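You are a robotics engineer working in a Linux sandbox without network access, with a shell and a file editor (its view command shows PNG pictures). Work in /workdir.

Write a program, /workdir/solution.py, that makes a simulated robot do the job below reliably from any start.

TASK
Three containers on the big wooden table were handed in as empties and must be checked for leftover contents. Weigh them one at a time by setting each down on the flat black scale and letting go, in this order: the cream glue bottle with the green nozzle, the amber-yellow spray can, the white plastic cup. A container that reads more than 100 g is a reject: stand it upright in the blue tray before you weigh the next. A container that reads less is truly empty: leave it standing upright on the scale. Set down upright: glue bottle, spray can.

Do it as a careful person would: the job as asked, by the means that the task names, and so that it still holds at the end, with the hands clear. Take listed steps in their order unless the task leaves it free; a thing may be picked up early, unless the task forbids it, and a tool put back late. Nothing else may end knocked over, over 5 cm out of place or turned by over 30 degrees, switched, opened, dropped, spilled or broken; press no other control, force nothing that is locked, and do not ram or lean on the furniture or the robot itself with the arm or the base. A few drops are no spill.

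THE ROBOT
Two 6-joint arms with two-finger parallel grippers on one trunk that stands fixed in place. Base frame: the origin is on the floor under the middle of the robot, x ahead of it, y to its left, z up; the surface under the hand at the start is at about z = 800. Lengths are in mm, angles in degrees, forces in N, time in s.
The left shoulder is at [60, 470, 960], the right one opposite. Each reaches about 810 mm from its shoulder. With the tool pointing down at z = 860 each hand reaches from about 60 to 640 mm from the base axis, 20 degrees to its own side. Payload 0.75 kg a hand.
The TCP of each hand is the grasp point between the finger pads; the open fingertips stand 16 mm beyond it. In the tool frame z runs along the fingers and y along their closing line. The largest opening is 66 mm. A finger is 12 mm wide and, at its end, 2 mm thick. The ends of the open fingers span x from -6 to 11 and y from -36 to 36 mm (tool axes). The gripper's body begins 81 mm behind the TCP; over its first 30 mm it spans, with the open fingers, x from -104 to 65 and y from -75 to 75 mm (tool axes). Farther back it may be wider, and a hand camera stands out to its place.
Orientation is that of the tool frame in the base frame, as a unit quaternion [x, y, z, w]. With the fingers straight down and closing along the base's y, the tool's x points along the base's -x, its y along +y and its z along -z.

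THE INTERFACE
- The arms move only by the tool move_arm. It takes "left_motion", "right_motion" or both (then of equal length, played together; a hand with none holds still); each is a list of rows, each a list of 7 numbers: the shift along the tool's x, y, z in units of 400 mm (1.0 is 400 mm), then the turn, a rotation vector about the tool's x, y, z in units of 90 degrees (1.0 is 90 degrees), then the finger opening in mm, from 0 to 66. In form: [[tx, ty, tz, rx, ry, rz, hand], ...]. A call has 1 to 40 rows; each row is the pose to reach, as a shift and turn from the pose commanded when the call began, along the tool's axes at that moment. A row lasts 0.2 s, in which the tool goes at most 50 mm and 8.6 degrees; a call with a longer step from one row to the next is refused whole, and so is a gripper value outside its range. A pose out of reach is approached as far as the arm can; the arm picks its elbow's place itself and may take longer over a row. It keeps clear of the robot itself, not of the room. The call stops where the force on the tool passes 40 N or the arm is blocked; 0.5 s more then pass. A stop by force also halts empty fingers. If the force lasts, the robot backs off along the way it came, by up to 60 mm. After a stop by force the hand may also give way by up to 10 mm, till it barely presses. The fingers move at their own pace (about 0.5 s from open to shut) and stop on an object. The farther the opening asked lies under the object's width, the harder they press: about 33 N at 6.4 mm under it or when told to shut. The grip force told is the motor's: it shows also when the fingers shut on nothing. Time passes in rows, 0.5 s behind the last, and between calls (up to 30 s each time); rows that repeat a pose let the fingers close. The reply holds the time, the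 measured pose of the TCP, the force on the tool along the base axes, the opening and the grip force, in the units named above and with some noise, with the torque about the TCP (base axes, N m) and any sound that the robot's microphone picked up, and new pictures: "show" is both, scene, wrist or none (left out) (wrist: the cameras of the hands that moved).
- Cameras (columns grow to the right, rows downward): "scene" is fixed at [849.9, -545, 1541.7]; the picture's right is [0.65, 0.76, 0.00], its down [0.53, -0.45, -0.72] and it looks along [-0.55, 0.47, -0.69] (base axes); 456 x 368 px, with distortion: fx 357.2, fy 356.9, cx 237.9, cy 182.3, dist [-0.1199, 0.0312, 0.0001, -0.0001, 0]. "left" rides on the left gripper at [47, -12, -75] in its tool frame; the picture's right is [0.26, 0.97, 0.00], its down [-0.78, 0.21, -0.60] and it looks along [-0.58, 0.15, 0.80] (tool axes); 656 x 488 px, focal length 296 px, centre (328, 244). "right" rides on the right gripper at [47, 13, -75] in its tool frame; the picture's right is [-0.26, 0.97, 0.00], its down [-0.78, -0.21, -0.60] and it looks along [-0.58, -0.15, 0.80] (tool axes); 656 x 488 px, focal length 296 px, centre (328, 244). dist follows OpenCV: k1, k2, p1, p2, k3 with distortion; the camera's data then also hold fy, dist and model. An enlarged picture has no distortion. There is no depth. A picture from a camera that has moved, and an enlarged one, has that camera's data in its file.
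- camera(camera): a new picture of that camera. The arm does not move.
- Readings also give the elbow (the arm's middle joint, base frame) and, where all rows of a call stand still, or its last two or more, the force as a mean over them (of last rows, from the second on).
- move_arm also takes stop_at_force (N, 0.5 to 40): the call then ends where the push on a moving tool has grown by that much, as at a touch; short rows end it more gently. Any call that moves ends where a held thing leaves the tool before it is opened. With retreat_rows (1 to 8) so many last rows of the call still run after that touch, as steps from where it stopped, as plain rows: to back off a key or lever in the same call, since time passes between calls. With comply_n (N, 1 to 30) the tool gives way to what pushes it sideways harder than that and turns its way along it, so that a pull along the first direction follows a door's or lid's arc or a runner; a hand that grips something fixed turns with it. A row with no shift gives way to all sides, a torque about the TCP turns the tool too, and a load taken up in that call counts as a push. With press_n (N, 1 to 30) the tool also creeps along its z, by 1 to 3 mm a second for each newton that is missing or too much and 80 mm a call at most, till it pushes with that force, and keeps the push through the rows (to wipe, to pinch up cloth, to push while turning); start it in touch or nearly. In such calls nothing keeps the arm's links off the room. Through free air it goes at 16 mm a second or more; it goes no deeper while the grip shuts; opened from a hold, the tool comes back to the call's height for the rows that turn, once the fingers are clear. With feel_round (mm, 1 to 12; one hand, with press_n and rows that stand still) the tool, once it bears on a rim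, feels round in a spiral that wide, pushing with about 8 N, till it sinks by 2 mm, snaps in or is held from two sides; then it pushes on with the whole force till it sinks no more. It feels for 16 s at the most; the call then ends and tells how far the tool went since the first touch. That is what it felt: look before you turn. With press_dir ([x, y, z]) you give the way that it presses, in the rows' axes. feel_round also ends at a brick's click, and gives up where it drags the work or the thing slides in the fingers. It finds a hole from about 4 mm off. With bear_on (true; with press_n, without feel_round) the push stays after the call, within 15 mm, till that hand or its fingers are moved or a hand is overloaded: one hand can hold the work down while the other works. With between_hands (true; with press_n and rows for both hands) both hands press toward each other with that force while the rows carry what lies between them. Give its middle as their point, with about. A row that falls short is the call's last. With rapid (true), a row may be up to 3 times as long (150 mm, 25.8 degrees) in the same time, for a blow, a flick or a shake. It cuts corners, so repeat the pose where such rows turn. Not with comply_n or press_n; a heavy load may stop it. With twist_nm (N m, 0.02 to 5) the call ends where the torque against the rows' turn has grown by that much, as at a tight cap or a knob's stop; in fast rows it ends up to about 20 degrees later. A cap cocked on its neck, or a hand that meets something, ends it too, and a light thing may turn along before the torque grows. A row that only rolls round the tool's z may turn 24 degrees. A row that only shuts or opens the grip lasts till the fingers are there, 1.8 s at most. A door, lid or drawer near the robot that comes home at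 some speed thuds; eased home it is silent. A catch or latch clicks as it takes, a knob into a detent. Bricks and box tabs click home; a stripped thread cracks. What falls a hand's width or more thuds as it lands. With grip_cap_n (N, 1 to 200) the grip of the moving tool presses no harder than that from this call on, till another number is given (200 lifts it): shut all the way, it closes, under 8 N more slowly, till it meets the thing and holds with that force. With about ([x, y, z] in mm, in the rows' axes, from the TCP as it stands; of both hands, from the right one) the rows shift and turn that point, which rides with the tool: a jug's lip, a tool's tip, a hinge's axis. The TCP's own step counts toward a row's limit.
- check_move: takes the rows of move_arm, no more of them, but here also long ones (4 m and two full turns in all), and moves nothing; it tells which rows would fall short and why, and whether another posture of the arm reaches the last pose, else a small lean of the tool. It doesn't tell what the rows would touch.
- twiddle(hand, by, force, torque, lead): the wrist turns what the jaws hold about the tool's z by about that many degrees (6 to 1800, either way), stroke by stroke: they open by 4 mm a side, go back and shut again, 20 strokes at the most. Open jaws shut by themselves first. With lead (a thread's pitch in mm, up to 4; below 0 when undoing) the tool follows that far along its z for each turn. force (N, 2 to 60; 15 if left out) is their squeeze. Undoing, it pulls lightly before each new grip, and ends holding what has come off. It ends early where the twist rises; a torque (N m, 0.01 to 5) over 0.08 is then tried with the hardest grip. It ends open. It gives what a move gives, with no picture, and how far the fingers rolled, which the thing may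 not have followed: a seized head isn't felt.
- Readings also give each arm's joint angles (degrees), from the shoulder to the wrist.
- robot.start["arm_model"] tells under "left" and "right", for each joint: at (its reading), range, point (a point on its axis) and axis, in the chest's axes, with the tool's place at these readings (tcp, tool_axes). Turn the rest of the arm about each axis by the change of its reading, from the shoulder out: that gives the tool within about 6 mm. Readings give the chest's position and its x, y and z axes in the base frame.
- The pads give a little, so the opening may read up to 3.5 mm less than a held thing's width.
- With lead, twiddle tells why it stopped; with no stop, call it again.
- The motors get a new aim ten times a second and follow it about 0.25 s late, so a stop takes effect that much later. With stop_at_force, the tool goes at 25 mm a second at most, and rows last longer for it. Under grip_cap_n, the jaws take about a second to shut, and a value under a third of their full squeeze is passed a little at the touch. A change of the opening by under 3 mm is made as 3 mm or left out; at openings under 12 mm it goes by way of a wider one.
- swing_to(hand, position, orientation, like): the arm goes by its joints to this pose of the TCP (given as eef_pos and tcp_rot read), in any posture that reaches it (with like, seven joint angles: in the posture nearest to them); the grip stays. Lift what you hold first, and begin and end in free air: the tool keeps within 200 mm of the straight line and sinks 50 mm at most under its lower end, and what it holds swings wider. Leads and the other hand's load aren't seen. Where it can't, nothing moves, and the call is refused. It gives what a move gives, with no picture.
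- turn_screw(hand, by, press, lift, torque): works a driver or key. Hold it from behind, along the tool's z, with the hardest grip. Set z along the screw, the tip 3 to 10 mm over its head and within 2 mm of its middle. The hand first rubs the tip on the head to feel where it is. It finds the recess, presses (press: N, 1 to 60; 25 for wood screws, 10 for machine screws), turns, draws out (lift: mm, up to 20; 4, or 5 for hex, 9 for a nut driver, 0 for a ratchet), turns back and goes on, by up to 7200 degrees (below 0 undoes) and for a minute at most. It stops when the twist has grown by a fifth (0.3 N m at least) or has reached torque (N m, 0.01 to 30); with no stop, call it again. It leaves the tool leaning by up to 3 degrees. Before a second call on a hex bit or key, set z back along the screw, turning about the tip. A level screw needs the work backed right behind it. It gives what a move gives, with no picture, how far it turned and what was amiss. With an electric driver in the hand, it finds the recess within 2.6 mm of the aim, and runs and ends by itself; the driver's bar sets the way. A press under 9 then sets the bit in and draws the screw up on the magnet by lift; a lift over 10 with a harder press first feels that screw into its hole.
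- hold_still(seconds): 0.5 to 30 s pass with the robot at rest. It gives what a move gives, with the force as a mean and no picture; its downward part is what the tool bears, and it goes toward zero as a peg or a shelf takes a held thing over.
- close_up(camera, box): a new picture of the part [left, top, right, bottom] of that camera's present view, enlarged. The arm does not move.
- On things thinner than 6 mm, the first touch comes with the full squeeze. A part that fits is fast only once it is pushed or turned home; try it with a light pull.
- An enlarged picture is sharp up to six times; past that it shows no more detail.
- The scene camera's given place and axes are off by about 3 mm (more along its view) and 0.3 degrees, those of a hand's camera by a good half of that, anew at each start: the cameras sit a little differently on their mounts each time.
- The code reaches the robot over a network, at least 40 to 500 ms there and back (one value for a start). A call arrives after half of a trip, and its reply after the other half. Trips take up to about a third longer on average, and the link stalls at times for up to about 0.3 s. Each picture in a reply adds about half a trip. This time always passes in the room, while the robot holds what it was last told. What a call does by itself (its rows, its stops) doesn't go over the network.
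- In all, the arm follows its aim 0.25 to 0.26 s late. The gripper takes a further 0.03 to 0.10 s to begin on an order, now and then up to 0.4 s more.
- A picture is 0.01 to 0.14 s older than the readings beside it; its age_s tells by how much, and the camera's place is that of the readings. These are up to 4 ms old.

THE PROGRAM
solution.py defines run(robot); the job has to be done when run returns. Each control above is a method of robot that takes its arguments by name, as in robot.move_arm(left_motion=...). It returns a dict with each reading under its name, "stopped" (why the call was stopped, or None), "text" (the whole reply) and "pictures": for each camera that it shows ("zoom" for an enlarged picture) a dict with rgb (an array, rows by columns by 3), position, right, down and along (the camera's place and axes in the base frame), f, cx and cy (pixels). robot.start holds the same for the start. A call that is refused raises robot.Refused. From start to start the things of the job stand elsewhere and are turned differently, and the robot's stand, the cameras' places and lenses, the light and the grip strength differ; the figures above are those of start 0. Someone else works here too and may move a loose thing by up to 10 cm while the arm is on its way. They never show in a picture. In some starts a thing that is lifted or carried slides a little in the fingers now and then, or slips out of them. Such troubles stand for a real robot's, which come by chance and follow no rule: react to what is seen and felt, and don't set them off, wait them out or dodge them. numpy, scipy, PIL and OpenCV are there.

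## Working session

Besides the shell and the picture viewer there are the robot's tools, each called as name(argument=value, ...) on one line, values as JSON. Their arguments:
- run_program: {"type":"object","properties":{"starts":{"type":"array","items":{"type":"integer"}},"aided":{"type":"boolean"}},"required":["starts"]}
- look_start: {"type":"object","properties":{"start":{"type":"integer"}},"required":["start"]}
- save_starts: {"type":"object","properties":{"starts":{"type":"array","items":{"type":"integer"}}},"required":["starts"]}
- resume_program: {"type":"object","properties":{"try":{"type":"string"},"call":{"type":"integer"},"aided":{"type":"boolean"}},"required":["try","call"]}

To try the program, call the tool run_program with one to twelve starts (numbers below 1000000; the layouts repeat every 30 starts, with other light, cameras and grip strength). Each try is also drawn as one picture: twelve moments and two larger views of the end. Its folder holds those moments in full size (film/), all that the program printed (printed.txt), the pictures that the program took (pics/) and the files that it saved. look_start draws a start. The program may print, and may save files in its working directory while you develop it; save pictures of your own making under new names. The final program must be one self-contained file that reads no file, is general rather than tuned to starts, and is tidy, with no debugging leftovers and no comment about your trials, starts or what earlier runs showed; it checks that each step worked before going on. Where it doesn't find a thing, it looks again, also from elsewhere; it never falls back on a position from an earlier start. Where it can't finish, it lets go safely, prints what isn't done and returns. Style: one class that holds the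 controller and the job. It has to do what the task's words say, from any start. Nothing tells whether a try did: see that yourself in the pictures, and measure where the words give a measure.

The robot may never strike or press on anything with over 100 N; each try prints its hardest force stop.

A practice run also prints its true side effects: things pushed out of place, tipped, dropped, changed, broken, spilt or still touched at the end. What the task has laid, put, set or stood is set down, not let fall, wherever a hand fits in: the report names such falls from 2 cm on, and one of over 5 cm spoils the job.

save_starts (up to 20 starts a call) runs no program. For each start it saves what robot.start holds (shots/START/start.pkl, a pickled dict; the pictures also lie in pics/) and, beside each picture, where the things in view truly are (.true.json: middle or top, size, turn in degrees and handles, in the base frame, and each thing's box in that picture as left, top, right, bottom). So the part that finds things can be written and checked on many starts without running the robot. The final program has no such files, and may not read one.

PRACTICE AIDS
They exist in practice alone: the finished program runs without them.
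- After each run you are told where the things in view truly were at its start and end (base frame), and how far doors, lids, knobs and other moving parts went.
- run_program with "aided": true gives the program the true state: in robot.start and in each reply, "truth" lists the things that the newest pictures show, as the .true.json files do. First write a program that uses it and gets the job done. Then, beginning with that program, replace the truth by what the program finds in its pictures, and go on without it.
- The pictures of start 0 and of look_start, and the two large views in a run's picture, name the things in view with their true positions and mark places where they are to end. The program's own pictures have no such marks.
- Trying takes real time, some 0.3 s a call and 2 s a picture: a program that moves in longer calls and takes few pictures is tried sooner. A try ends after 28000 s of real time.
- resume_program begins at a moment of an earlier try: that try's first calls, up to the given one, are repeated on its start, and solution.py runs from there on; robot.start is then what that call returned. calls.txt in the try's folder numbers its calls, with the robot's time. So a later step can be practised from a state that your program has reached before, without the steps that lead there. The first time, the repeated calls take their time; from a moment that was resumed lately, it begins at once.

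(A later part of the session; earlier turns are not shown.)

```bash
cd /workdir && sed -n 1,520p solution.py
```

```text
"""Weigh three containers on the scale and stand the rejects in the blue tray."""

import cv2
import numpy as np
from scipy.sparse import coo_matrix
from scipy.sparse.csgraph import dijkstra
from scipy.spatial.transform import Rotation

UP = np.array([0.0, 0.0, 1.0])
TABLE = 800.0
SHOULDER = {"left": np.array([60.0, 470.0, 960.0]), "right": np.array([60.0, -470.0, 960.0])}
ZONE = ((220.0, 680.0), (-620.0, 520.0))
ORDER = ("bottle", "can", "cup")
LIMIT = 100
ATTEMPTS = 6


def unit(vectors):
    return vectors / (np.linalg.norm(vectors, axis=-1, keepdims=True) + 1e-9)


def turned(vector):
    return Rotation.from_rotvec(vector).as_matrix()


def side(heights, radii, weight):
    """Both flanks of a round thing, as rows of height, radius, bearing, kind and weight."""
    return [(z, r, b, 0, weight) for z, r in np.broadcast(heights, radii) for b in (90, -90)]


def arc(height, radius, first, last, way, weight):
    """A level ring between two bearings from the camera; its colour ends upward (1) or downward (-1)."""
    return [(height, radius, s * b, way, weight) for b in range(first, last + 1, 8) for s in (1, -1)]


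def dome(height, radius, weight):
    return [(height, radius, s * b, 2, weight) for b in range(25, 86, 10) for s in (1, -1)]


# The outline of each thing, in parts of one colour. A round thing leans about its "mark" height.
ROUND = {
    "bottle": dict(mark=168.0, parts={
        "green": side(range(162, 175, 3), 16.0, 1.0) + side((188, 193, 198, 203), (4.7, 4.2, 3.7, 3.2), 0.6)
        + arc(160, 16.0, 4, 60, -1, 0.8) + arc(175, 16.0, 112, 136, 1, 0.3)}),
    "can": dict(mark=130.0, parts={
        "amber": side(range(113, 144, 4), 32.6, 1.0) + side(range(8, 110, 8), 32.6, 0.5)
        + arc(145, 32.6, 4, 68, 1, 1.5) + arc(3, 32.6, 4, 60, -1, 0.4),
        "grey": dome(146, 32.0, 1.0)}),
    "cup": dict(mark=80.0, parts={
        "white": side(range(12, 80, 11), np.linspace(36.3, 41.0, 7), 1.0) + arc(80, 41.2, 108, 176, 1, 0.7)
        + arc(0, 35.0, 4, 60, -1, 0.4),
        "ridge": arc(80, 40.4, 4, 84, -1, 1.0) + arc(80, 40.4, 100, 176, -1, 1.0)}),
}
BOXES = {"scale": dict(size=(220.0, 170.0, 18.0), turns=45, step=16.0, parts=["black"]),
         "tray": dict(size=(240.0, 340.0, 50.0), turns=90, step=16.0, parts=["blue"]),
         "display": dict(size=(24.0, 60.0, 1.0), turns=45, step=4.0, parts=["lit"])}
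DISPLAY_AT = (-86.0, 0.0, 18.0)

# Where containers are stood: the middle and half size of the scale's pan and of the tray's floor.
BEDS = {"scale": dict(at=(18.0, 0.0, 18.0), half=(73.0, 70.0)), "tray": dict(at=(0.0, 0.0, 4.0), half=(117.0, 167.0))}

# The display's signs as pen strokes, in hundredths of the type size.
STROKES = {
    "0": (28, 64, 16, 59, 11, 44, 11, 25, 16, 10, 28, 5, 39, 10, 44, 25, 44, 44, 39, 59, 28, 64),
    "1": (11, 53, 30, 64, 30, 5, 11, 5, 48, 5),
    "2": (10, 51, 15, 60, 28, 64, 40, 60, 44, 49, 38, 38, 14, 17, 9, 5, 48, 5),
    "3": (10, 52, 16, 61, 28, 64, 40, 60, 43, 50, 38, 39, 25, 35, 39, 32, 45, 20, 40, 8, 28, 4, 15, 7, 9, 17),
    "4": (39, 4, 39, 64, 35, 64, 7, 20, 51, 19),
    "5": (45, 63, 14, 63, 12, 34, 20, 38, 31, 40, 42, 35, 46, 22, 41, 9, 28, 4, 16, 7, 10, 16),
    "6": (44, 56, 38, 62, 29, 64, 17, 59, 11, 44, 11, 25, 16, 10, 29, 4, 41, 9, 45, 22, 41, 35, 30, 39, 12, 30),
    "7": (8, 63, 46, 63, 34, 42, 26, 22, 24, 4),
    "8": (28, 36, 16, 40, 12, 50, 17, 61, 28, 64, 39, 61, 44, 50, 39, 40, 15, 32, 10, 19, 16, 7, 28, 4, 40, 7, 45, 19,
          41, 32, 28, 36),
    "9": (11, 13, 17, 7, 26, 4, 38, 10, 44, 25, 44, 44, 39, 59, 26, 64, 14, 60, 10, 47, 14, 34, 25, 30, 43, 39),
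    "g": (13, -9, 19, -14, 30, -16, 43, -12, 47, 2, 47, 48, 46, 35, 39, 46, 28, 48, 16, 43, 11, 27, 16, 11, 28, 6,
          39, 9, 46, 20)}
LEGIBLE = 0.83

FINGER_EDGES = [((6.5, 32.7, 16.0), (0.5, 32.7, 16.0), (0, -1, 0.3)),
                ((-2.5, 33.0, 13.0), (-14.1, 36.2, -20.0), (-1, 0, 0)),
                ((10.0, 33.0, 12.0), (16.7, 45.9, -20.0), (1, 0, 0))]
FINGER_HULL = np.array([(9.5, 32, 17), (-2.5, 32, 17), (9.5, 36, 17), (-26, 38, -50), (25, 58, -50), (20, 36, -50)])

# Points on the hand, in tool axes: fingers, body and wrist.
HAND = np.array(
    [(x, s * y, z) for z, xs, ys in ((16, (-6, 11), (36,)), (-10, (-11, 16), (33, 45)), (-35, (-20, 22), (35, 56)),
                                     (-60, (-28, 30), (38, 68))) for x in xs for y in ys for s in (1, -1)]
    + [(x, y, z) for z in (-81, -111) for x in (-104, -60, -20, 22, 65) for y in (-75, -50, -25, 0, 25, 50, 75)]
    + [(x, y, z) for z in (-145, -180, -215) for x in (-45, 45) for y in (-40, 0, 40)], float)
OPEN = 66.0
SNUG = 64.6
UPPER_ARM, FOREARM, WRIST = 306.0, 300.0, 200.0
EASY_STRETCH = 490.0
EASY_BEND = 15.0
EASY_RANGE = 630.0
FULL_RANGE = 688.0
HIGH = 1080.0
LIFT = 30.0
PARK = (250.0, 310.0, 1130.0)
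LOOKOUTS = [((270.0, 330.0, 1150.0), -25, 25), ((240.0, 170.0, 1180.0), -20, 15), ((300.0, 420.0, 1150.0), -10, 15)]

# Least match quality to count a thing as found on the table, and as seen from close by.
FOUND = {"bottle": 0.5, "can": 0.3, "cup": 0.45, "scale": 0.35, "tray": 0.45}
SEEN = {"bottle": 0.55, "can": 0.45, "cup": 0.6}

# How each container is held.
#   height, beyond, aside: the TCP's place from its foot; slope: the lean of the wall that is pinched
#   tilts: the tool's least, best and most tilt; halts: how far off the hand stops for a look on its way in
#   dip: how much flatter than its fingers the hand goes in and out; play: the sideways miss that does no harm
#   width: the openings that show a good grip; hangs: the least at which it may still hang in the fingers
#   slack: how far it may slide before it is gripped anew; release: the opening to let go; bulk: radii and heights
GRASP = {
    "bottle": dict(height=166.0, beyond=3.0, aside=0.0, slope=0.0, tilts=(35, 43, 60), halts=(130, 80, 45),
                   dip=0.0, play=2.0, width=(24, 36), hangs=4.0, slack=5.0, release=OPEN,
                   bulk=((31, 150), (20, 205))),
    "can": dict(height=118.0, beyond=-7.0, aside=0.0, slope=0.0, tilts=(37, 42, 60), halts=(165, 115, 75, 50),
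                dip=0.85, play=0.6, width=(56, SNUG), hangs=56.0, slack=10.0, release=OPEN,
                bulk=((33, 165), (20, 192))),
    "cup": dict(height=66.0, beyond=6.0, aside=39.5, slope=4.0, tilts=(20, 25, 45), halts=(150, 95, 55),
                dip=0.0, play=2.5, width=(1.5, 11), hangs=1.5, slack=7.0, release=26.0,
                bulk=((43, 80),)),
}


class Job:
    """Finds, carries and weighs the containers. A step that fails raises RuntimeError and is done anew."""

    def __init__(self, robot):
        self.robot = robot
        self.now = robot.start
        self.rng = np.random.default_rng(0)
        self.wood = {name: self.wood_colour(pic) for name, pic in robot.start["pictures"].items()}
        self.at = {}
        self.hold = None
        self.demand = dict(SEEN)
        self.aim = {hand: self.pose(hand)[1] for hand in SHOULDER}
        self.opening = {hand: OPEN for hand in SHOULDER}
        self.skew = {hand: np.eye(3) for hand in SHOULDER}
        self.shift = {hand: np.zeros(3) for hand in SHOULDER}
        self.mount = {hand: np.zeros(3) for hand in SHOULDER}
        self.backdrop = {hand: np.zeros(robot.start["pictures"][hand]["rgb"].shape[:2]) for hand in SHOULDER}
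        for hand in SHOULDER:
            self.tag(robot.start["pictures"][hand], hand)

    # ------------------------------------------------------------------ pictures

    @staticmethod
    def project(pic, points):
        """Pixel columns and rows of points in the base frame."""
        d = points - pic["position"]
        depth = np.maximum(d @ pic["along"], 1.0)
        x, y = d @ pic["right"] / depth, d @ pic["down"] / depth
        if pic.get("dist") is not None:
            r2 = np.minimum(x * x + y * y, 2.0)
            bend = 1 + pic["dist"][0] * r2 + pic["dist"][1] * r2 * r2
            x, y = x * bend, y * bend
        return pic["cx"] - 0.5 + pic["f"] * x, pic["cy"] - 0.5 + pic.get("fy", pic["f"]) * y

    def sample(self, pic, image, points):
        """The image's values at points given as rows by columns by 3; NaN outside of it."""
        u, v = self.project(pic, points)
        return cv2.remap(image, u.astype(np.float32), v.astype(np.float32), cv2.INTER_LINEAR,
                         borderMode=cv2.BORDER_CONSTANT, borderValue=(np.nan,) * 3)

    def wood_colour(self, pic):
        """The table's colour in this camera, to which all other colours are related."""
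        x, y = np.meshgrid(np.arange(300, 700, 8.0), np.arange(-500, 400, 8.0))
        rgb = self.sample(pic, pic["rgb"].astype(np.float32), np.dstack([x, y, np.full_like(x, TABLE)]))
        rgb = rgb[np.isfinite(rgb).all(axis=2)]
        rgb = rgb[rgb[:, 1] > 0.6 * np.percentile(rgb[:, 1], 90)]
        warmth = (rgb[:, 0] + 6) / (rgb[:, 2] + 6)
        return np.median(rgb[warmth > 0.9 * np.percentile(warmth, 75)], axis=0)

    def colour_map(self, pic, colour, pixel=1.0):
        """How much each pixel looks like this colour, 1 at the most; pixel is its size in mm."""
        def ramp(value, low, high):
            return np.clip((value - low) / (high - low), 0, 1)

        rgb = cv2.GaussianBlur(pic["rgb"].astype(np.float32), (0, 0), 0.7)
        log = np.log((rgb + 6) / (self.wood[pic["camera"]] + 6)).astype(np.float32)
        red, yellow, light = log[..., 0] - log[..., 1], log[..., 1] - log[..., 2], log[..., 1]
        cool = -(red + yellow)
        blue = ramp(cool, 0.45, 0.7) * ramp(-yellow, 0.2, 0.35)
        if colour == "green":
            out = ramp(-red, 0.12, 0.45) * ramp(yellow, -0.25, -0.1)
        elif colour == "amber":
            out = ramp(yellow, 0.1, 0.5) * ramp(red, -0.05, 0.05) * ramp(light, -1.7, -1.2) - 0.7 * blue
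        elif colour == "blue":
            out = blue
        elif colour == "white":
            out = ramp(cool, 0.02, 0.2) * ramp(light, -1.0, -0.6) * (1 - blue)
        elif colour == "grey":
            out = ramp(cool, 0.02, 0.2) * ramp(light, -1.3, -0.9) * (1 - blue)
        elif colour == "ridge":
            # Blue is the last channel to burn out in a bright picture.
            disc = cv2.getStructuringElement(cv2.MORPH_ELLIPSE, (2 * int(max(2, 2.5 / pixel)) + 1,) * 2)
            lift = cv2.morphologyEx(log[..., 2].copy(), cv2.MORPH_TOPHAT, disc)
            out = ramp(lift, 0.015, 0.06) * ramp(light, -0.7, -0.4) * ramp(cool, 0.0, 0.1)
        elif colour == "black":
            out = np.maximum(ramp(-light, 0.5, 1.1), 0.7 * ramp(cool, 0.1, 0.25)) * (1 - blue)
        else:
            size = 2 * int(3.0 / pixel) + 1
            out = ramp(cv2.morphologyEx(light, cv2.MORPH_CLOSE, np.ones((size, size))), -1.5, 0.4)
        if "fingers" in pic:
            out[pic["fingers"]] = np.nan
        return out

    @staticmethod
    def box_outline(size, poses, eye):
        """Points on a box's outline, the outward way at each, their weights and the room inside them."""
        run = np.linspace(-0.42, 0.42, 10)
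        local = np.array([[(s, t), (t, s)][k] for k in (0, 1) for s in (0.5, -0.5) for t in run])
        turn = np.exp(1j * poses[:, 3:4])
        at, out = local * size[:2] @ [1, 1j] * turn, np.trunc(2 * local) @ [1, 1j] * turn
        at, out = (np.dstack([c.real, c.imag, np.zeros(c.shape)]) for c in (at, out))
        points = poses[:, None, :3] + at
        points[..., 2] += np.where(((eye - points) * out).sum(axis=2) > 0, 1.0, size[2])
        return points, out, np.ones(len(local)), np.full(len(local), min(size[:2]) / 2)

    @staticmethod
    def round_outline(rows, mark, poses, eye):
        """The same for a round thing. A pose is the foot's x, y, z, a turn, and the lean along x and y."""
        z, radius, bearing, kind, weight = np.array(rows, float).T
        bearing = np.radians(bearing)
        to_eye = eye - poses[:, :3]
        far = np.maximum(np.hypot(to_eye[:, :1], to_eye[:, 1:2]), radius + 1)
        angle = np.arctan2(to_eye[:, 1:2], to_eye[:, :1]) + bearing - np.sin(bearing) * np.arcsin(radius / far)
        out = np.dstack([np.cos(angle), np.sin(angle), np.zeros(angle.shape)])
        if kind[0] == 2:
            ray = unit(to_eye - z[0] * UP)[:, None]
            across = unit(np.cross(UP, ray))
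            out = across * np.sin(bearing)[:, None] + np.cross(ray, across) * np.cos(bearing)[:, None]
        local = out * radius[:, None] + (z - mark)[:, None] * UP
        lean = poses[:, None, 4:6]
        points = poses[:, None, :3] + mark * UP + np.dstack([
            local[..., :2] + local[..., 2:] * lean, local[..., 2] - (local[..., :2] * lean).sum(axis=2)])
        across = unit(np.cross(np.cross(UP, out), points - eye))
        across *= (np.sign(across[..., 2]) * kind)[..., None]
        return points, np.where(np.abs(kind)[:, None] == 1, across, out), weight, radius

    def contrast(self, pic, image, outline, reach):
        """For each outline: how far the colour lies inside it and not outside, and the weight in view."""
        points, out, weight, room = outline
        total, seen = 0, 0
        for step in (reach, reach / 3):
            inside = self.sample(pic, image, points - out * np.minimum(step, room)[:, None])
            gain = inside - self.sample(pic, image, points + out * step)
            total = total + np.nan_to_num(gain) @ weight / 2
            seen = seen + np.isfinite(gain) @ weight / 2
        return np.array([total, seen, np.full(len(points), weight.sum())])

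    def match(self, pic, images, name, poses, reach):
        """Contrast, weight in view and whole weight of a thing's outline at each pose."""
        if name in BOXES:
            outline = self.box_outline(BOXES[name]["size"], poses, pic["position"])
            return sum(self.contrast(pic, image, outline, reach) for image in images.values())
        total = 0
        for colour, rows in ROUND[name]["parts"].items():
            points, out, weight, room = self.round_outline(rows, ROUND[name]["mark"], poses, pic["position"])
            image, step = images[colour], reach
            if colour == "ridge":
                pixel = np.linalg.norm(pic["position"] - poses[0, :3] - ROUND[name]["mark"] * UP) / pic["f"]
                size = 2 * int(0.35 * reach / pixel) + 1
                image = cv2.GaussianBlur(cv2.dilate(image, np.ones((size, size))), (size, size), 0)
                room, step = 0 * room, 3 * max(reach, 3.0)
            total = total + self.contrast(pic, image, (points, out, weight, room), step)
        return total

    def climb(self, score, start, spread, coarse, fine):
        """Cross-entropy search for the best score near start, on an ever finer scale."""
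        mean, cov = np.array(start, float), np.diag(np.square(spread))
        for reach in np.geomspace(coarse, fine, 12):
            tries = self.rng.multivariate_normal(mean, cov, 240, method="eigh")
            best = tries[np.argsort(-score(tries, reach))[:24]]
            cov = 0.8 * (best - mean).T @ (best - mean) / len(best) + 0.2 * cov
            mean = best.mean(axis=0)
        return mean

    def fit(self, pic, name, centre, span, rise=0.0, lean=0.0):
        """Pose and quality of the best match whose foot lies within span (x, y) and rise of centre."""
        model = ROUND.get(name) or BOXES[name]
        pixel = np.linalg.norm(pic["position"] - centre - model.get("mark", 0) * UP) / pic["f"]
        images = {colour: self.colour_map(pic, colour, pixel) for colour in model["parts"]}
        step = model.get("step", 7.0 if max(span) > 50 else 4.0)
        turns = np.radians(np.arange(-model["turns"], model["turns"], 7.5)) if name in BOXES else [0.0]

        def line(middle, half):
            return middle + step * np.arange(-(half // step), half // step + 1)

        def score(poses, reach):
            return self.match(pic, images, name, poses, reach)[0]

        grid = np.stack(np.meshgrid(line(centre[0], span[0]), line(centre[1], span[1]), line(centre[2], rise),
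                                    turns, [0.0], [0.0]), axis=-1).reshape(-1, 6)
        scores = np.concatenate([score(part, 1.3 * step) for part in np.array_split(grid, 1 + len(grid) // 4000)])
        spread = [step / 2, step / 2, step / 2 * (rise > 0), 0.07 * (name in BOXES), lean, lean]
        fine = max(2.5 * pixel, model.get("step", 4.0) / 4)
        found = []
        for _ in range(4):
            seed = grid[np.argmax(scores)]
            scores[np.linalg.norm(grid[:, :3] - seed[:3], axis=1) < 3 * step] = -np.inf
            pose = self.climb(score, seed, spread, 1.3 * step, fine)
            total, seen, whole = self.match(pic, images, name, pose[None], 2 * fine)[:, 0]
            found.append((total / max(seen, 0.6 * whole), pose))
        quality, pose = max(found, key=lambda item: item[0])
        return pose, quality

    # ------------------------------------------------------------------ looking

    def take(self, camera):
        return self.tag(self.robot.camera(camera=camera)["pictures"][camera], camera)

    def tag(self, pic, camera):
        """Names a picture's camera; a hand's picture gets the corrected place and its fingers masked."""
        pic = dict(pic, camera=camera)
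        if camera == "scene":
            return pic
        tcp, axes = self.pose(camera)
        width = self.width(camera)
        if width > OPEN - 0.5 and pic["rgb"].shape == self.backdrop[camera].shape + (3,):
            self.find_fingers(pic, tcp, axes)
        pic["position"] = pic["position"] + axes @ self.mount[camera]
        mask = np.zeros(pic["rgb"].shape[:2], np.uint8)
        for sign in (1, -1):
            corners = (FINGER_HULL + [0, (width - OPEN) / 2, 0]) * [1, sign, 1]
            pixels = np.column_stack(self.project(pic, tcp + corners @ axes.T))
            cv2.fillConvexPoly(mask, cv2.convexHull(pixels.round().astype(np.int32)), 1)
        pic["fingers"] = mask > 0
        skew = axes @ self.skew[camera] @ axes.T
        pic["position"] = tcp + skew @ (pic["position"] - tcp)
        for key in ("right", "down", "along"):
            pic[key] = skew @ pic[key]
        return pic

    def find_fingers(self, pic, tcp, axes):
        """Corrects the hand camera's place on its mount by where the open fingertips show."""
        hand = pic["camera"]
        light = cv2.GaussianBlur(pic["rgb"][..., 1].astype(np.float32), (0, 0), 0.7) / self.wood[hand][1]
        self.backdrop[hand] = np.maximum(self.backdrop[hand], light)
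        dark = (1 - np.clip(self.backdrop[hand], 0.25, 1.0)).astype(np.float32)
        run = np.linspace(0, 1, 8)[:, None]
        local = np.vstack([(a + run * np.subtract(b, a)) * [1, s, 1] for a, b, _ in FINGER_EDGES for s in (1, -1)])
        out = np.vstack([np.tile(unit(np.multiply(o, [1, s, 1])), (8, 1)) for _, _, o in FINGER_EDGES for s in (1, -1)])

        def score(shifts, reach):
            points = tcp + (local - shifts[:, None]) @ axes.T
            outline = points, out @ axes.T, np.ones(len(local)), np.full(len(local), 3.0)
            return self.contrast(pic, dark, outline, reach)[0] - 0.01 * np.square(shifts).sum(axis=1)

        self.mount[hand] = self.climb(score, np.zeros(3), np.full(3, 1.5), 3.0, 0.9)

    def zoom(self, pic, point, half):
        """An enlarged picture of what lies within half mm of a point; None if that is out of view."""
        u, v = self.project(pic, point)
        height, width = pic["rgb"].shape[:2]
        if not (0 < u < width and 0 < v < height):
            return None
        size = max(half * pic["f"] / ((point - pic["position"]) @ pic["along"]), height / 12)
        box = np.clip([u - size, v - size, u + size, v + size], 0, [width, height] * 2)
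        reply = self.robot.close_up(camera=pic["camera"], box=[int(b) for b in box])
        return self.tag(reply["pictures"]["zoom"], pic["camera"])

    def floor_under(self, point):
        """Height of what a thing stands on at this place."""
        for box, bed in BEDS.items():
            if box in self.at and self.inset(box, point) > 0:
                return TABLE + bed["at"][2]
        return TABLE

    def on_box(self, box, local):
        """Points given in a box's own axes, in the base frame."""
        return self.at[box][:3] + local @ turned(self.at[box][3] * UP).T

    def inset(self, name, points):
        """How far points lie inside a box's footprint."""
        pose, (length, width, _) = self.at[name], BOXES[name]["size"]
        local = (points[..., :2] - pose[:2]) @ [1, 1j] * np.exp(-1j * pose[3])
        return np.minimum(length / 2 - np.abs(local.real), width / 2 - np.abs(local.imag))

    def search(self, pic, name):
        """Looks for a thing round its last place, or all over the table if it has none. True if found."""
        centre, span = np.array([*np.mean(ZONE, axis=1), TABLE]), np.ptp(ZONE, axis=1) / 2
        if name in self.at:
            centre, span = self.at[name][:3], (120, 120)
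        by_hand = pic["camera"] != "scene"
        pose, quality = self.fit(pic, name, centre, span, rise=18 * (by_hand and name in ROUND))
        if quality < FOUND[name]:
            return False
        height = TABLE if name in BOXES else self.floor_under(pose)
        if not by_hand and abs(height - pose[2]) > 5:
            pose = self.fit(pic, name, np.array([*pose[:2], height]), (35, 35))[0]
        self.at[name] = np.array([*pose[:2], height, pose[3]])
        return True

    def survey(self, names):
        """Brings the places of these things up to date from the scene camera; returns those it missed."""
        pic = self.take("scene")
        return [name for name in names if not self.search(pic, name)]

    def forget(self, name):
        """A thing that a hand missed must be found anew; as glare may be to blame, less is asked of its next sight."""
        del self.at[name]
        self.demand[name] = max(0.85 * self.demand[name], 0.6 * SEEN[name])

    def locate(self, names):
        """Finds things, with the hands' cameras where the scene camera fails and their place is unknown."""
        missing = [name for name in self.survey(names) if name not in self.at]
        for place, turn, tilt in LOOKOUTS:
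            for hand, sign in (("left", 1), ("right", -1)):
                if missing:
                    self.travel(hand, np.multiply(place, [1, sign, 1]), self.frame(np.radians(turn * sign), tilt))
                    pic = self.take(hand)
                    missing = [name for name in self.survey(missing) if not self.search(pic, name)]
        return missing

    # ------------------------------------------------------------------ moving

    def pose(self, hand):
        return np.array(self.now[hand + "_eef_pos"]), Rotation.from_quat(self.now[hand + "_tcp_rot"]).as_matrix()

    def width(self, hand):
        return self.now[hand + "_gripper_width"]

    @staticmethod
    def frame(heading, tilt):
        """Tool axes with the fingers closing level and tilted up from straight down along heading."""
        return Rotation.from_euler("yz", [np.pi - np.radians(tilt), heading]).as_matrix()

    @staticmethod
    def heading(hand, points):
        return np.arctan2(points[..., 1] - SHOULDER[hand][1], points[..., 0] - SHOULDER[hand][0])

    def move(self, hand, path, pace=40.0, hold=0, **options):
        """Goes through (position, axes) poses as they are read, pace mm a row; returns why it stopped."""
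        poses = [self.pose(hand)]
        for position, axes in path:
            start, begun = poses[-1]
            turn = Rotation.from_matrix(begun.T @ axes).as_rotvec()
            count = int(np.ceil(max(np.linalg.norm(position - start) / pace, np.linalg.norm(turn) / 0.12, 1)))
            poses += [(start + (position - start) * k / count, begun @ turned(turn * k / count))
                      for k in range(1, count + 1)]
        poses += poses[-1:] * hold
        for first in range(0, len(poses) - 1, 40):
            start, begun = poses[first]
            turns = [Rotation.from_matrix(begun.T @ axes).as_rotvec() for _, axes in poses[first + 1:first + 41]]
            rows = [[*(self.aim[hand].T @ (position - start) / 400), *(turn / (np.pi / 2)), self.opening[hand]]
                    for (position, _), turn in zip(poses[first + 1:], turns)]
            self.now = self.robot.move_arm(**{hand + "_motion": np.array(rows).tolist()}, **options)
            self.aim[hand] = self.aim[hand] @ turned(turns[-1])
            ended = self.now["stopped"] or "out of reach" in self.now["text"]
            if ended or Rotation.from_matrix(self.aim[hand].T @ self.pose(hand)[1]).magnitude() > 0.07:
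                self.aim[hand] = self.pose(hand)[1]
            if ended:
                break
        return self.now["stopped"]

    def follow(self, hand, path, pace, within):
        """Goes along a path, makes up for what the soft joints fall short by, and checks the arrival."""
        for _ in range(5):
            stopped = self.move(hand, path, pace)
            if stopped:
                raise RuntimeError(stopped)
            misses = [np.linalg.norm(self.pose(hand)[0] - position) for position, _ in path]
            if misses[-1] < within:
                return
            path = path[np.argmin(misses):] if misses[-1] > 50 else path[-1:]
        if misses[-1] > 2 * within + 4:
            raise RuntimeError(f"the {hand} hand fell short by {misses[-1]:.0f} mm")

    def grip(self, hand, opening):
        """Opens or shuts the fingers and waits until they have come to rest."""
        self.opening[hand] = opening
        for _ in range(5):
            width = self.width(hand)
            self.move(hand, [self.pose(hand)], hold=2)
            if abs(width - self.width(hand)) < 0.5:
                break

    def travel(self, hand, position, axes):
        """Takes an empty hand to a pose by way of a height above everything."""
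        start, begun = self.pose(hand)
        path = [(np.array([*start[:2], max(start[2], HIGH + 15)]), begun)]
        goal = np.array([*position[:2], max(position[2], HIGH + 15)])
        swing = np.array([self.heading(hand, start), self.heading(hand, goal)])
        radius = np.linalg.norm(np.array([start, goal])[:, :2] - SHOULDER[hand][:2], axis=1)
        turn = Rotation.from_matrix(begun.T @ axes).as_rotvec()
        count = 1 + int(abs(swing[1] - swing[0]) / 0.35)
        for share in np.arange(1, count + 1) / count:
            angle, far = swing @ [1 - share, share], radius @ [1 - share, share]
            height = path[0][0][2] * (1 - share) + goal[2] * share
            path.append((np.array([*(SHOULDER[hand][:2] + far * np.array([np.cos(angle), np.sin(angle)])), height]),
                         begun @ turned(turn * share)))
        self.follow(hand, path + [(position, axes)], 45.0, 30.0)

    def park(self, hand):
        """Takes an empty hand up and out of the way."""
        place = np.multiply(PARK, [1, 1 if hand == "left" else -1, 1])
        for _ in range(3):
            try:
                if np.linalg.norm(self.pose(hand)[0] - place) > 40:
                    self.travel(hand, place, self.frame(self.heading(hand, place), 25))
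                return
            except RuntimeError as trouble:
                print(f"{hand} hand: {trouble}")
        raise RuntimeError(f"the {hand} hand can't be taken out of the way")

    # ------------------------------------------------------------------ room

    def clearance(self, points, but=()):
        """Distance of points from the nearest known thing."""
        best = np.full(points.shape[:-1], 200.0)
        for name, pose in self.at.items():
            if name in but:
                continue
            if name in BOXES:
                inset = self.inset(name, points)
                solids = [(np.abs(inset - 3) - 3 if name == "tray" else -inset, BOXES[name]["size"][2])]
            else:
                far = np.linalg.norm(points[..., :2] - pose[:2], axis=-1)
                solids = [(far - radius, height) for radius, height in GRASP[name]["bulk"]]
```

```bash
cd /workdir && sed -n 520,1023p solution.py
```

```text
                solids = [(far - radius, height) for radius, height in GRASP[name]["bulk"]]
            for aside, height in solids:
                above = points[..., 2] - pose[2] - height
                best = np.minimum(best, np.where((aside > 0) & (above > 0), np.hypot(aside, above),
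                                                 np.maximum(aside, above)))
        return best

    def seen_from(self, pic, points, but):
        """Whether no known thing stands between these points and a picture's camera."""
        rays = points + np.arange(0, 300, 5.0)[:, None, None] * unit(pic["position"] - points)
        return self.clearance(rays, but).min() > 6

    def hand_room(self, tcps, headings, tilt, but=()):
        """Clearance of a hand at each of these places and headings."""
        local = HAND @ self.frame(0.0, tilt).T
        flat = local[:, :2] @ [1, 1j] * np.exp(1j * np.asarray(headings))[..., None]
        points = tcps[..., None, :] + np.stack([flat.real, flat.imag, np.broadcast_to(local[:, 2], flat.shape)], -1)
        return self.clearance(points, but).min(axis=-1)

    @staticmethod
    def posture(hold, feet):
        """The wrist's distance from the shoulder, and its bend in degrees, with the held thing's foot here."""
        shoulder, tilt = SHOULDER[hold["hand"]], np.radians(hold["tilt"])
        far = np.linalg.norm(feet[..., :2] - shoulder[:2], axis=-1) - WRIST * np.sin(tilt)
        high = feet[..., 2] + GRASP[hold["name"]]["height"] + WRIST * np.cos(tilt) - shoulder[2]
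        stretch = np.hypot(far, high)
        fold = np.arccos(np.clip((FOREARM ** 2 + stretch ** 2 - UPPER_ARM ** 2) / (2 * FOREARM * stretch), -1, 1))
        return stretch, 90 + np.degrees(np.arctan2(high, far) - fold - tilt)

    def bearing(self, hold, feet):
        """The way the hand points over these places: from its shoulder, but swerving from a straight wrist."""
        bend = self.posture(hold, feet * [1, 1, 0] + TABLE * UP)[1]
        least = np.radians(2 * np.clip(EASY_BEND - 3 - bend, 0, 10))
        way = np.sign(hold["swerve"] or SHOULDER[hold["hand"]][1])
        return self.heading(hold["hand"], feet) + way * np.maximum(abs(hold["swerve"]), least)

    @staticmethod
    def grasp_point(hold, foot, axes):
        """The TCP's place for holding, with these tool axes, a thing whose foot is here."""
        grasp = GRASP[hold["name"]]
        aside = unit(axes[:, 1] * [1, 1, 0])
        return (foot + grasp["height"] * UP + grasp["beyond"] * np.cross(aside, UP)
                + hold["wall"] * grasp["aside"] * aside)

    def choose_hold(self, name, goal):
        """The hand and tilt that keep the arm and wrist off straight, and the swerve and side with most room."""
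        foot, (least, best, most) = self.at[name][:3], GRASP[name]["tilts"]
        places = np.array([foot, goal])

        def strain(hold):
            stretch = np.maximum(self.posture(hold, places + LIFT * UP)[0].max() - EASY_STRETCH, 0)
            straight = np.maximum(EASY_BEND - self.posture(hold, places)[1], 0)
            return stretch ** 2 / 40 + straight ** 2 @ [0.3, 0.08] + 0.2 * abs(hold["tilt"] - best)

        def merit(hold):
            heading = self.heading(hold["hand"], foot) + hold["swerve"]
            axes = self.frame(heading, hold["tilt"])
            way = self.grasp_point(hold, foot, axes) - np.arange(0, 131, 26.0)[:, None] * axes[:, 2]
            room = self.hand_room(way, heading, hold["tilt"], (name, "scale")).min()
            return min(room, 30) - 20 * abs(hold["swerve"]) + 0.01 * room

        arm = min((dict(name=name, hand=hand, tilt=tilt) for hand in SHOULDER for tilt in range(least, most + 1)),
                  key=strain)
        return max((dict(arm, swerve=swerve, wall=wall)
                    for swerve in np.radians([0, 10, -10, 20, -20, 35, -35]) for wall in (1, -1)), key=merit)

    def room_at(self, hold, feet):
        """Clearance of the held thing and of the hand from the other containers, at each of these places."""
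        name = hold["name"]
        headings = self.bearing(hold, feet)
        offset = self.grasp_point(hold, np.zeros(3), self.frame(0.0, hold["tilt"]))
        flat = offset[:2] @ [1, 1j] * np.exp(1j * headings)
        tcps = feet + np.column_stack([flat.real, flat.imag, np.full(len(feet), offset[2])])
        return np.minimum(self.hand_room(tcps, headings, hold["tilt"], (name, "scale")),
                          self.clearance(feet, (name, *BOXES)) - GRASP[name]["bulk"][0][0])

    def spot(self, hold, box):
        """A place on the pan or in the tray: off the edges, clear of the others, and in easy reach."""
        half = np.array(BEDS[box]["half"])
        local = np.stack(np.meshgrid(*(np.linspace(15 - h, h - 15, 41) for h in half), [0]), axis=-1).reshape(-1, 3)
        feet = self.on_box(box, local + BEDS[box]["at"])
        margin = (half - np.abs(local[:, :2])).min(axis=1) - GRASP[hold["name"]]["bulk"][0][0]
        room = self.room_at(hold, feet)
        arms = SHOULDER if box == "scale" else [hold["hand"]]
        far = np.max([np.linalg.norm(feet[:, :2] - SHOULDER[arm][:2], axis=1) for arm in arms], axis=0)
        score = (np.minimum(margin, 50) + 3 * np.minimum(margin, 15) + 10 * np.minimum(margin, 3)
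                 + np.minimum(room, 50) / 2 + 8 * np.minimum(room, 10)
                 - 2 * np.maximum(far - EASY_RANGE, 0) - 3 * np.maximum(far - EASY_RANGE - 25, 0))
        return feet[np.argmax(score - 3 * self.heading(hold["hand"], feet))]

    def cruise(self, places):
        """These places at the height where a carried foot clears the scale and, nearer to it, the tray's rim."""
        low, high = BOXES["scale"]["size"][2], BOXES["tray"]["size"][2]
        heights = TABLE + LIFT + np.clip(high + (self.inset("tray", places) + 65) / 2, low, high)
        return np.column_stack([places[:, :2], heights])

    def route(self, hold, start, goal):
        """A low way for the held thing's foot that keeps it and the hand clear, or None."""
        low, high = np.minimum(start[:2], goal[:2]) - 135, np.maximum(start[:2], goal[:2]) + [15, 135]
        x, y = np.meshgrid(np.arange(max(low[0], ZONE[0][0] + 20), high[0], 10.0),
                           np.arange(low[1], high[1], 10.0), indexing="ij")
        feet = self.cruise(np.column_stack([x.ravel(), y.ravel()]))
        room = self.room_at(hold, feet)
        far = np.linalg.norm(feet[:, :2] - SHOULDER[hold["hand"]][:2], axis=1)
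        cost = 1 + np.square(np.maximum(45 - room, 0) / 10) + np.maximum(280 - far, 0)
        index = np.arange(len(feet)).reshape(x.shape)
        edges = []
        for i, j in ((1, 0), (0, 1), (1, 1), (1, -1), (2, 1), (1, 2), (2, -1), (1, -2)):
            a = index[:x.shape[0] - i, max(-j, 0):x.shape[1] - max(j, 0)].ravel()
            b = a + i * x.shape[1] + j
            edges.append((np.hypot(i, j) * (cost[a] + cost[b]), a, b))
        length, a, b = map(np.concatenate, zip(*edges))
        first, last = (np.linalg.norm(feet[:, :2] - p[:2], axis=1).argmin() for p in (start, goal))
        before = dijkstra(coo_matrix((length, (a, b)), (len(feet),) * 2).tocsr(), False, first, True)[1]
        cells = [last]
        while cells[-1] != first:
            cells.append(before[cells[-1]])
        if room[cells].min() < min(12, room[first], room[last]):
            return None
        way = self.cruise(np.vstack([start, feet[cells[-2:0:-1]], goal]))
        way[1:-1] = (way[:-2] + way[1:-1] + way[2:]) / 3
        return self.ease(hold["hand"], way)

    @staticmethod
    def ease(hand, way):
        """The way in steps of a row each; they are short far out, where the shoulder barely bears the load."""
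        far = np.linalg.norm(way[1:, :2] - SHOULDER[hand][:2], axis=1)
        pace = np.interp(far, (EASY_RANGE - 30, EASY_RANGE + 20), (16, 5))
        rows = np.append(0, np.cumsum(np.linalg.norm(np.diff(way, axis=0), axis=1) / pace))
        return np.column_stack([np.interp(np.linspace(0, rows[-1], int(rows[-1]) + 2), rows, c) for c in way.T])

    # ------------------------------------------------------------------ handling

    def sight(self, hand, name, expected, span, rise, strict=1.0):
        """A thing's mark and upright in the tool's true axes, from the hand's camera; None if it isn't there."""
        pose, quality = self.fit(self.take(hand), name, expected, (span, span), rise=rise,
                                 lean=0.0 if name == "bottle" else 0.04)
        tcp, axes = self.pose(hand)
        strayed = np.any(np.abs(pose[:3] - expected) > np.add([span, span, rise], 14))
        if strayed or quality < strict * self.demand[name]:
            return None
        true = axes @ self.skew[hand]
        return dict(tcp=tcp, axes=axes, mark=true.T @ (pose[:3] + ROUND[name]["mark"] * UP - tcp),
                    up=None if name == "bottle" else true.T @ unit(np.array([*pose[4:6], 1.0])))

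    def reckon(self, hand, name, sights, guess):
        """From several sights of a standing thing: the hand's true skew, and the foot's place as read."""
        last = sights[-1]
        rows = [np.hstack([np.zeros((3, 3)), np.eye(3)]) / 0.06]
        values = [Rotation.from_matrix(self.skew[hand].T @ guess).as_rotvec() / 0.06]
        for sight in sights:
            true = sight["axes"] @ self.skew[hand]
            doubt = np.linalg.norm(sight["tcp"] - last["tcp"]) * 0.006 + np.linalg.norm(sight["mark"]) * 0.002
            weight = np.diag(1 / (np.array([1.2, 0.5, 2.0]) + doubt * np.array([2, 1, 3]))) @ true.T
            rows.append(weight @ np.hstack([np.eye(3), true @ np.cross(np.eye(3), sight["mark"])]))
            values.append(weight @ (sight["tcp"] + true @ sight["mark"]))
            if sight["up"] is not None:
                weight = np.diag([1 / 0.06, 1 / 0.015, 1 / 0.06]) @ true.T
                rows.append(weight @ np.hstack([np.zeros((3, 3)), true @ np.cross(np.eye(3), sight["up"])]))
                values.append(weight @ (true @ sight["up"] - UP))
        answer = np.linalg.lstsq(np.vstack(rows), np.concatenate(values), rcond=None)[0]
        self.skew[hand] = self.skew[hand] @ turned(answer[3:])
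        return last["tcp"] + last["axes"] @ self.skew[hand] @ last["mark"] - ROUND[name]["mark"] * UP

    def grasp_pose(self, hold, foot):
        """The TCP's place and its axes, as read, to grip a thing; the fingers roll until they close level."""
        hand = hold["hand"]
        axes = self.frame(self.heading(hand, foot) + hold["swerve"], hold["tilt"])
        true = axes @ self.skew[hand]
        slant = true[2, 1] + hold["wall"] * np.radians(GRASP[hold["name"]]["slope"])
        axes = axes @ turned(np.clip(slant / true[2, 0], -0.15, 0.15) * UP)
        return self.grasp_point(hold, foot, axes @ self.skew[hand]), axes

    def halt(self, hand, tcp, axes, back, dip=0.0):
        """The pose this far back along the fingers, less dip times that in height; the wrist keeps off the shoulder."""
        ahead = unit((tcp - SHOULDER[hand]) * [1, 1, 0])
        position = tcp - back * (axes @ self.skew[hand][:, 2] + dip * UP)
        short = 55 - (position - WRIST * axes[:, 2] - SHOULDER[hand]) @ ahead
        return position + np.clip(short, 0, 0.4 * back) * ahead, axes

    def close_in(self, hold):
        """Brings the open fingers up to a thing under the hand's camera; returns its foot as read."""
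        hand, name = hold["hand"], hold["name"]
        grasp = GRASP[name]
        self.skew[hand] = guess = turned(0.6 * Rotation.from_matrix(self.skew[hand]).as_rotvec())
        foot = self.at[name][:3] - self.offset(hand, self.at[name])
        self.opening[hand] = OPEN
        self.travel(hand, *self.halt(hand, *self.grasp_pose(hold, foot), grasp["halts"][0]))
        sights, halts, nudges = [], list(grasp["halts"][1:]), 0
        while True:
            sights.append(self.sight(hand, name, foot, *((14, 14) if sights else (42, 36))))
            if sights[-1] is not None:
                foot = self.reckon(hand, name, sights, guess)
            if sights[-1] is None or Rotation.from_matrix(self.skew[hand]).magnitude() > 0.2:
                self.skew[hand] = guess
                self.forget(name)
                raise RuntimeError("it is not seen where it was")
            tcp, axes = self.grasp_pose(hold, foot)
            across = self.pose(hand)[1] @ self.skew[hand][:, 1]
            miss = (tcp - self.pose(hand)[0]) @ across
            if halts:
                back = halts.pop(0)
                self.follow(hand, [self.halt(hand, tcp, axes, back, 0 if halts else grasp["dip"])], 20.0,
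                            20.0 if halts else 8.0)
            elif abs(miss) > grasp["play"] and nudges < 6:
                nudges += 1
                self.move(hand, [(self.pose(hand)[0] + miss * across, self.pose(hand)[1])])
            else:
                return foot

    def pick(self, hold):
        """Grips a thing and records how it sits in the fingers. Where it fills them, they try from a new side."""
        hand, name = hold["hand"], hold["name"]
        least, most = GRASP[name]["width"]
        for twist in np.radians([0, 15, 23, 8]) * np.sign(hold["swerve"] or SHOULDER[hand][1]):
            trial = dict(hold, swerve=hold["swerve"] + twist)
            foot = self.close_in(trial)
            self.follow(hand, [(self.grasp_pose(trial, foot)[0], self.pose(hand)[1])], 8.0, 4.0)
            self.grip(hand, 0.0)
            if self.width(hand) <= SNUG:
                break
            self.let_go(hand, name)
        if not least <= self.width(hand) <= most:
            raise RuntimeError("the grip missed")
        shift = turned(-self.heading(hand, foot) * UP) @ (self.at[name][:3] - foot)
        if np.linalg.norm(shift[:2]) > 28:
            shift[:2] = self.shift[hand][:2]
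        self.shift[hand] = shift
        self.at[name][:3] = foot + self.offset(hand, foot)
        tcp, axes = self.pose(hand)
        self.hold = dict(hold, foot=axes.T @ (foot - tcp), axes=turned(-np.arctan2(axes[1, 2], axes[0, 2]) * UP) @ axes,
                         mark=(axes @ self.skew[hand]).T @ (foot + ROUND[name]["mark"] * UP - tcp))

    def offset(self, hand, point):
        """How far the TCP truly lies from where it is read, as last seen at a grasp."""
        return turned(self.heading(hand, point) * UP) @ self.shift[hand]

    def carry_pose(self, foot):
        """The pose, as read, that puts the held thing's foot here."""
        foot = foot - self.offset(self.hold["hand"], foot)
        axes = turned(self.bearing(self.hold, foot) * UP) @ self.hold["axes"]
        return foot - axes @ self.hold["foot"], axes

    def held_foot(self):
        """Where the held thing's foot is now."""
        tcp, axes = self.pose(self.hold["hand"])
        foot = tcp + axes @ self.hold["foot"]
        return foot + self.offset(self.hold["hand"], foot)

    def lift(self, height):
        """Raises the held thing straight up until its foot is at this height."""
        hand = self.hold["hand"]
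        axes = self.pose(hand)[1]
        for _ in range(4):
            short = height - self.held_foot()[2]
            if short < 4:
                break
            self.follow(hand, [(self.pose(hand)[0] + (short + 2) * UP, axes)], 12.0, np.inf)

    def slide(self):
        """How far the held thing has sunk in the fingers, as the hand's camera sees it."""
        hand, name, mark = self.hold["hand"], self.hold["name"], self.hold["mark"]
        tcp, axes = self.pose(hand)
        true = axes @ self.skew[hand]
        sight = self.sight(hand, name, tcp + true @ mark - (ROUND[name]["mark"] + 18) * UP, 5, 28, strict=0.75)
        self.now = self.robot.hold_still(seconds=0.5)
        if self.width(hand) < GRASP[name]["width"][0]:
            raise RuntimeError("it slipped from the fingers")
        return 0.0 if sight is None else max((true @ (mark - sight["mark"]))[2], 0.0)

    def carry(self, box):
        """Takes the held thing, just high enough, to a free spot on the pan or in the tray; returns the spot."""
        hand, name = self.hold["hand"], self.hold["name"]
        self.survey([box] + [other for other in ORDER if other != name])
        for _ in range(3):
            goal, start, bed = self.spot(self.hold, box), self.held_foot(), self.at[box]
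            way = self.route(self.hold, start, goal)
            if way is None:
                way = np.array([[*place[:2], TABLE + 235] for place in (start, goal)])
            self.lift(way[0, 2])
            if self.slide() > GRASP[name]["slack"]:
                raise RuntimeError("it slid in the fingers")
            self.follow(hand, [self.carry_pose(foot) for foot in way[1:]], 25.0, 30.0)
            self.survey([box])
            if np.linalg.norm(self.at[box][:2] - bed[:2]) < 20:
                self.at[box] = bed
                break
        hover = goal + (12 + self.slide()) * UP
        if name == "can":
            self.straighten(hover + 15 * UP)
        self.follow(hand, [self.carry_pose(hover)], 12.0, 4.0)
        return goal

    def lean(self, foot):
        """The lean of the can whose foot is near here, as far as the scene camera shows it clearly."""
        pic = self.zoom(self.take("scene"), foot + 90 * UP, 125)
        if pic is None:
            return np.zeros(3)
        pose, quality = self.fit(pic, "can", foot, (28, 28), rise=12, lean=0.07)
        lean, to_eye = np.array([*pose[4:6], 0.0]), pic["position"] - pose[:3]
        front = unit(to_eye * [1, 1, 0])
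        edge = pose[:3] - ROUND["can"]["mark"] * lean + GRASP["can"]["bulk"][0][0] * front
        if not self.seen_from(pic, edge[None], ("can", "scale")):
            lean -= (lean @ front) * front
        return lean * (quality > FOUND["can"] and np.linalg.norm(lean) < 0.35)

    def straighten(self, goal):
        """Sees to it that the held can comes down upright; askew, it would roll and jam between the fingers."""
        hand = self.hold["hand"]
        self.follow(hand, [self.carry_pose(goal)], 12.0, 4.0)
        axes = turned(np.cross(self.lean(self.held_foot()), UP)) @ self.pose(hand)[1]
        self.hold["axes"] = turned(-self.bearing(self.hold, goal - self.offset(hand, goal)) * UP) @ axes

    def touch_down(self):
        """Lets the held thing sink under a light push until it gets no farther."""
        hand, name = self.hold["hand"], self.hold["name"]
        for push in (4, 5, 5, 6, 6, 6, 6, 6):
            if self.width(hand) < GRASP[name]["hangs"]:
                break
            height = self.pose(hand)[0][2]
            self.move(hand, [self.pose(hand)], hold=9, press_n=push, press_dir=list(-self.aim[hand][2]))
            if push > 4 and height - self.pose(hand)[0][2] < 1.0:
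                break

    def unsnag(self, hand, height):
        """Feels whether the open fingertips drag the can; if so, they stand it up and twist off its corners."""
        self.grip(hand, OPEN - 5)
        snagged = self.width(hand) > OPEN - 3.5
        self.grip(hand, OPEN)
        if snagged:
            tcp, axes = self.pose(hand)
            heading, tilt = np.arctan2(axes[1, 2], axes[0, 2]), np.degrees(np.arccos(-axes[2, 2]))
            ahead = turned(heading * UP)[:, 0]
            foot = tcp + self.offset(hand, tcp) + 8 * ahead
            lean = self.lean(np.array([*foot[:2], self.floor_under(foot)]))
            tcp = np.array([*tcp[:2], height]) + (10 + max(-110 * lean @ ahead, 0)) * ahead
            twist = max(np.radians([15, -15]), key=lambda t: self.hand_room(tcp, heading + t, tilt, ("can", "scale")))
            self.follow(hand, [(tcp, axes)], 5.0, 5.0)
            self.move(hand, [(tcp - 16 * UP, turned(twist * UP) @ axes)], 3.0)
        return snagged

    def let_go(self, hand, name):
        """Opens the fingers and backs the hand off; out of the cup it rises first, and the wide can is felt for."""
        grasp = GRASP[name]
        self.grip(hand, grasp["release"])
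        height = self.pose(hand)[0][2]
        for _ in range(4):
            tcp, axes = self.pose(hand)
            first = 1.3 * UP if name == "cup" else -axes @ self.skew[hand][:, 2] - grasp["dip"] * UP
            self.move(hand, [(tcp + first * far, axes) for far in (4, 10, 20, 30, 40, 50)], 25.0)
            if name != "can" or not self.unsnag(hand, height):
                break
        self.move(hand, [self.halt(hand, tcp, axes, grasp["halts"][0])], 25.0)

    def set_down(self, goal):
        """Lowers the held thing until it stands, lets go, and looks whether it stands there."""
        hand, name = self.hold["hand"], self.hold["name"]
        self.touch_down()
        self.let_go(hand, name)
        self.at[name][:3] = goal
        if self.sight(hand, name, goal - self.offset(hand, goal), 22, 18, strict=0.8) is None:
            raise RuntimeError("it is not seen standing where it was put")
        self.hold = None

    def recover(self, hand, name):
        """After a mishap: stands what is still held back where it last stood, and frees the hand."""
        if self.hold:
            self.grip(hand, 0.0)
        if self.hold and self.width(hand) >= GRASP[name]["hangs"]:
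            home, foot = self.at[name][:3], self.held_foot()
            way = self.route(self.hold, foot, home) if np.linalg.norm((foot - home)[:2]) > 15 else None
            if way is not None:
                self.move(hand, [self.carry_pose(place + 15 * UP) for place in way], 12.0)
            self.touch_down()
        self.hold = None
        self.let_go(hand, name)

    # ------------------------------------------------------------------ weighing

    @staticmethod
    def lettering(digits):
        """The dark strokes of the display for this number, at three pixels a millimetre."""
        lefts = np.append(55.6 * np.arange(len(digits)), 55.6 * len(digits) + 27.8)
        width = lefts[-1] + 61.1
        size = 3 * min(0.22, 51.7 / width)
        image = np.zeros((60, 162), np.uint8)
        for left, sign in zip(lefts - width / 2, digits + "g"):
            line = (np.reshape(STROKES[sign], (-1, 2)) * [1, -1] + [left, 24]) * size + [80.5, 29.5]
            cv2.polylines(image, [np.int32(16 * line)], False, 255, round(11 * size), cv2.LINE_AA, 4)
        return cv2.GaussianBlur(image.astype(np.float32), (0, 0), 1.5)

    def decipher(self, pic, pose):
        """The number on the display that lies at this pose, and how well its lettering matches."""
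        across, up = np.meshgrid(np.arange(88.5, -89, -1) / 3, np.arange(35.5, -36, -1) / 3)
        flat = (up + 1j * across) * np.exp(1j * pose[3])
        points = pose[:3] + np.dstack([flat.real, flat.imag, np.ones(flat.shape)])
        grey = np.nan_to_num(self.sample(pic, pic["rgb"].astype(np.float32).mean(axis=2), points))
        grey = cv2.GaussianBlur(grey, (0, 0), 1.0) + 1
        ink = 1 - grey / cv2.morphologyEx(grey, cv2.MORPH_CLOSE, np.ones((17, 17)))

        def likeness(digits):
            return cv2.matchTemplate(ink, self.lettering(digits), cv2.TM_CCOEFF_NORMED).max()

        guesses = []
        for count in (1, 2, 3, 4):
            digits = "8" * count
            for k in 2 * list(range(count)):
                digits = max((digits[:k] + digit + digits[k + 1:] for digit in "0123456789"), key=likeness)
            guesses.append(digits)
        best = max(guesses, key=likeness)
        return int(best), likeness(best)

    def read_display(self, camera):
        """The grams that this camera sees on the display, or None if it is partly hidden or not legible."""
        display = self.on_box("scale", DISPLAY_AT)
        span = 35 if camera == "scene" else 70
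        pic = self.take(camera)
        line = self.on_box("scale", DISPLAY_AT + np.linspace(-28, 28, 8)[:, None] * [0, 1, 0])
        pic = self.zoom(pic, display, span + 35) if self.seen_from(pic, line, BOXES) else None
        if pic is None:
            return None
        grams, likeness = self.decipher(pic, self.fit(pic, "display", display, (span, span),
                                                      rise=8 * (camera != "scene"))[0])
        return grams if likeness > LEGIBLE else None

    def read_scale(self):
        """The steady reading; the hands' cameras step in where glare or a container hides it from afar."""
        for camera, tilt in (("scene", 0), ("left", 15), ("right", 25), ("left", 30), ("right", 5), ("left", 0)):
            if camera != "scene":
                display = self.on_box("scale", DISPLAY_AT)
                axes = self.frame(self.heading(camera, display), tilt)
                self.travel(camera, display - axes @ [-40, 0, 335], axes)
            first = self.read_display(camera)
            second = None if first is None else self.read_display(camera)
            if camera != "scene":
                self.park(camera)
            if second is not None and abs(first - second) <= 2:
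                return second
        raise RuntimeError("the display can't be read")

    # ------------------------------------------------------------------ the job

    def out_of_range(self, name, box):
        """Whether a container stands too far off for the arm that is nearest to this box."""
        shoulder = min(SHOULDER.values(), key=lambda place: np.linalg.norm(place - self.at[box][:3]))
        return np.linalg.norm(self.at[name][:2] - shoulder[:2]) > FULL_RANGE

    def bring(self, name, box):
        """Stands a container on the scale or in the tray; from afar it goes to the tray by way of the scale."""
        stage = box
        for _ in range(ATTEMPTS):
            missing = [thing for thing in self.locate([*BEDS, *ORDER]) if thing == name or thing in BEDS]
            if missing:
                raise RuntimeError(f"the {missing[0]} is not seen standing anywhere")
            stage = "scale" if stage == box and self.out_of_range(name, box) else box
            hold = self.choose_hold(name, self.on_box(stage, BEDS[stage]["at"]))
            hand = hold["hand"]
            self.park("left" if hand == "right" else "right")
            try:
                self.pick(hold)
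                self.set_down(self.carry(stage))
                if stage == box:
                    return
            except (RuntimeError, self.robot.Refused) as trouble:
                print(f"{name}: {trouble}")
                self.recover(hand, name)
            finally:
                self.park(hand)
        raise RuntimeError(f"the {name} did not get to the {box}")

    def weigh(self, name, load):
        """Stands a container on the scale and returns the grams that it adds to the load there."""
        for _ in range(3):
            self.bring(name, "scale")
            grams = self.read_scale() - load
            if grams > 2:
                return grams
        raise RuntimeError(f"the scale doesn't show the weight of the {name}")

    def work(self):
        """Weighs and sorts the containers in their order, then checks that all still stand where they belong."""
        sorted_to, load = {}, 0
        try:
            for name in ORDER:
                grams = self.weigh(name, load)
                print(f"{name}: {grams} g")
                if grams > LIMIT:
                    self.bring(name, "tray")
                else:
                    load += grams
                sorted_to[name] = "tray" if grams > LIMIT else "scale"
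            self.survey([*BEDS, *ORDER])
            for name, box in list(sorted_to.items()):
                if self.inset(box, self.at[name]) < 25:
                    del sorted_to[name]
                    self.bring(name, box)
                    sorted_to[name] = box
            print("Done:", ", ".join(f"{name} -> {box}" for name, box in sorted_to.items()))
        except (RuntimeError, self.robot.Refused) as trouble:
            print(f"Not done: {', '.join(name for name in ORDER if name not in sorted_to)} ({trouble})")


def run(robot):
    Job(robot).work()
```

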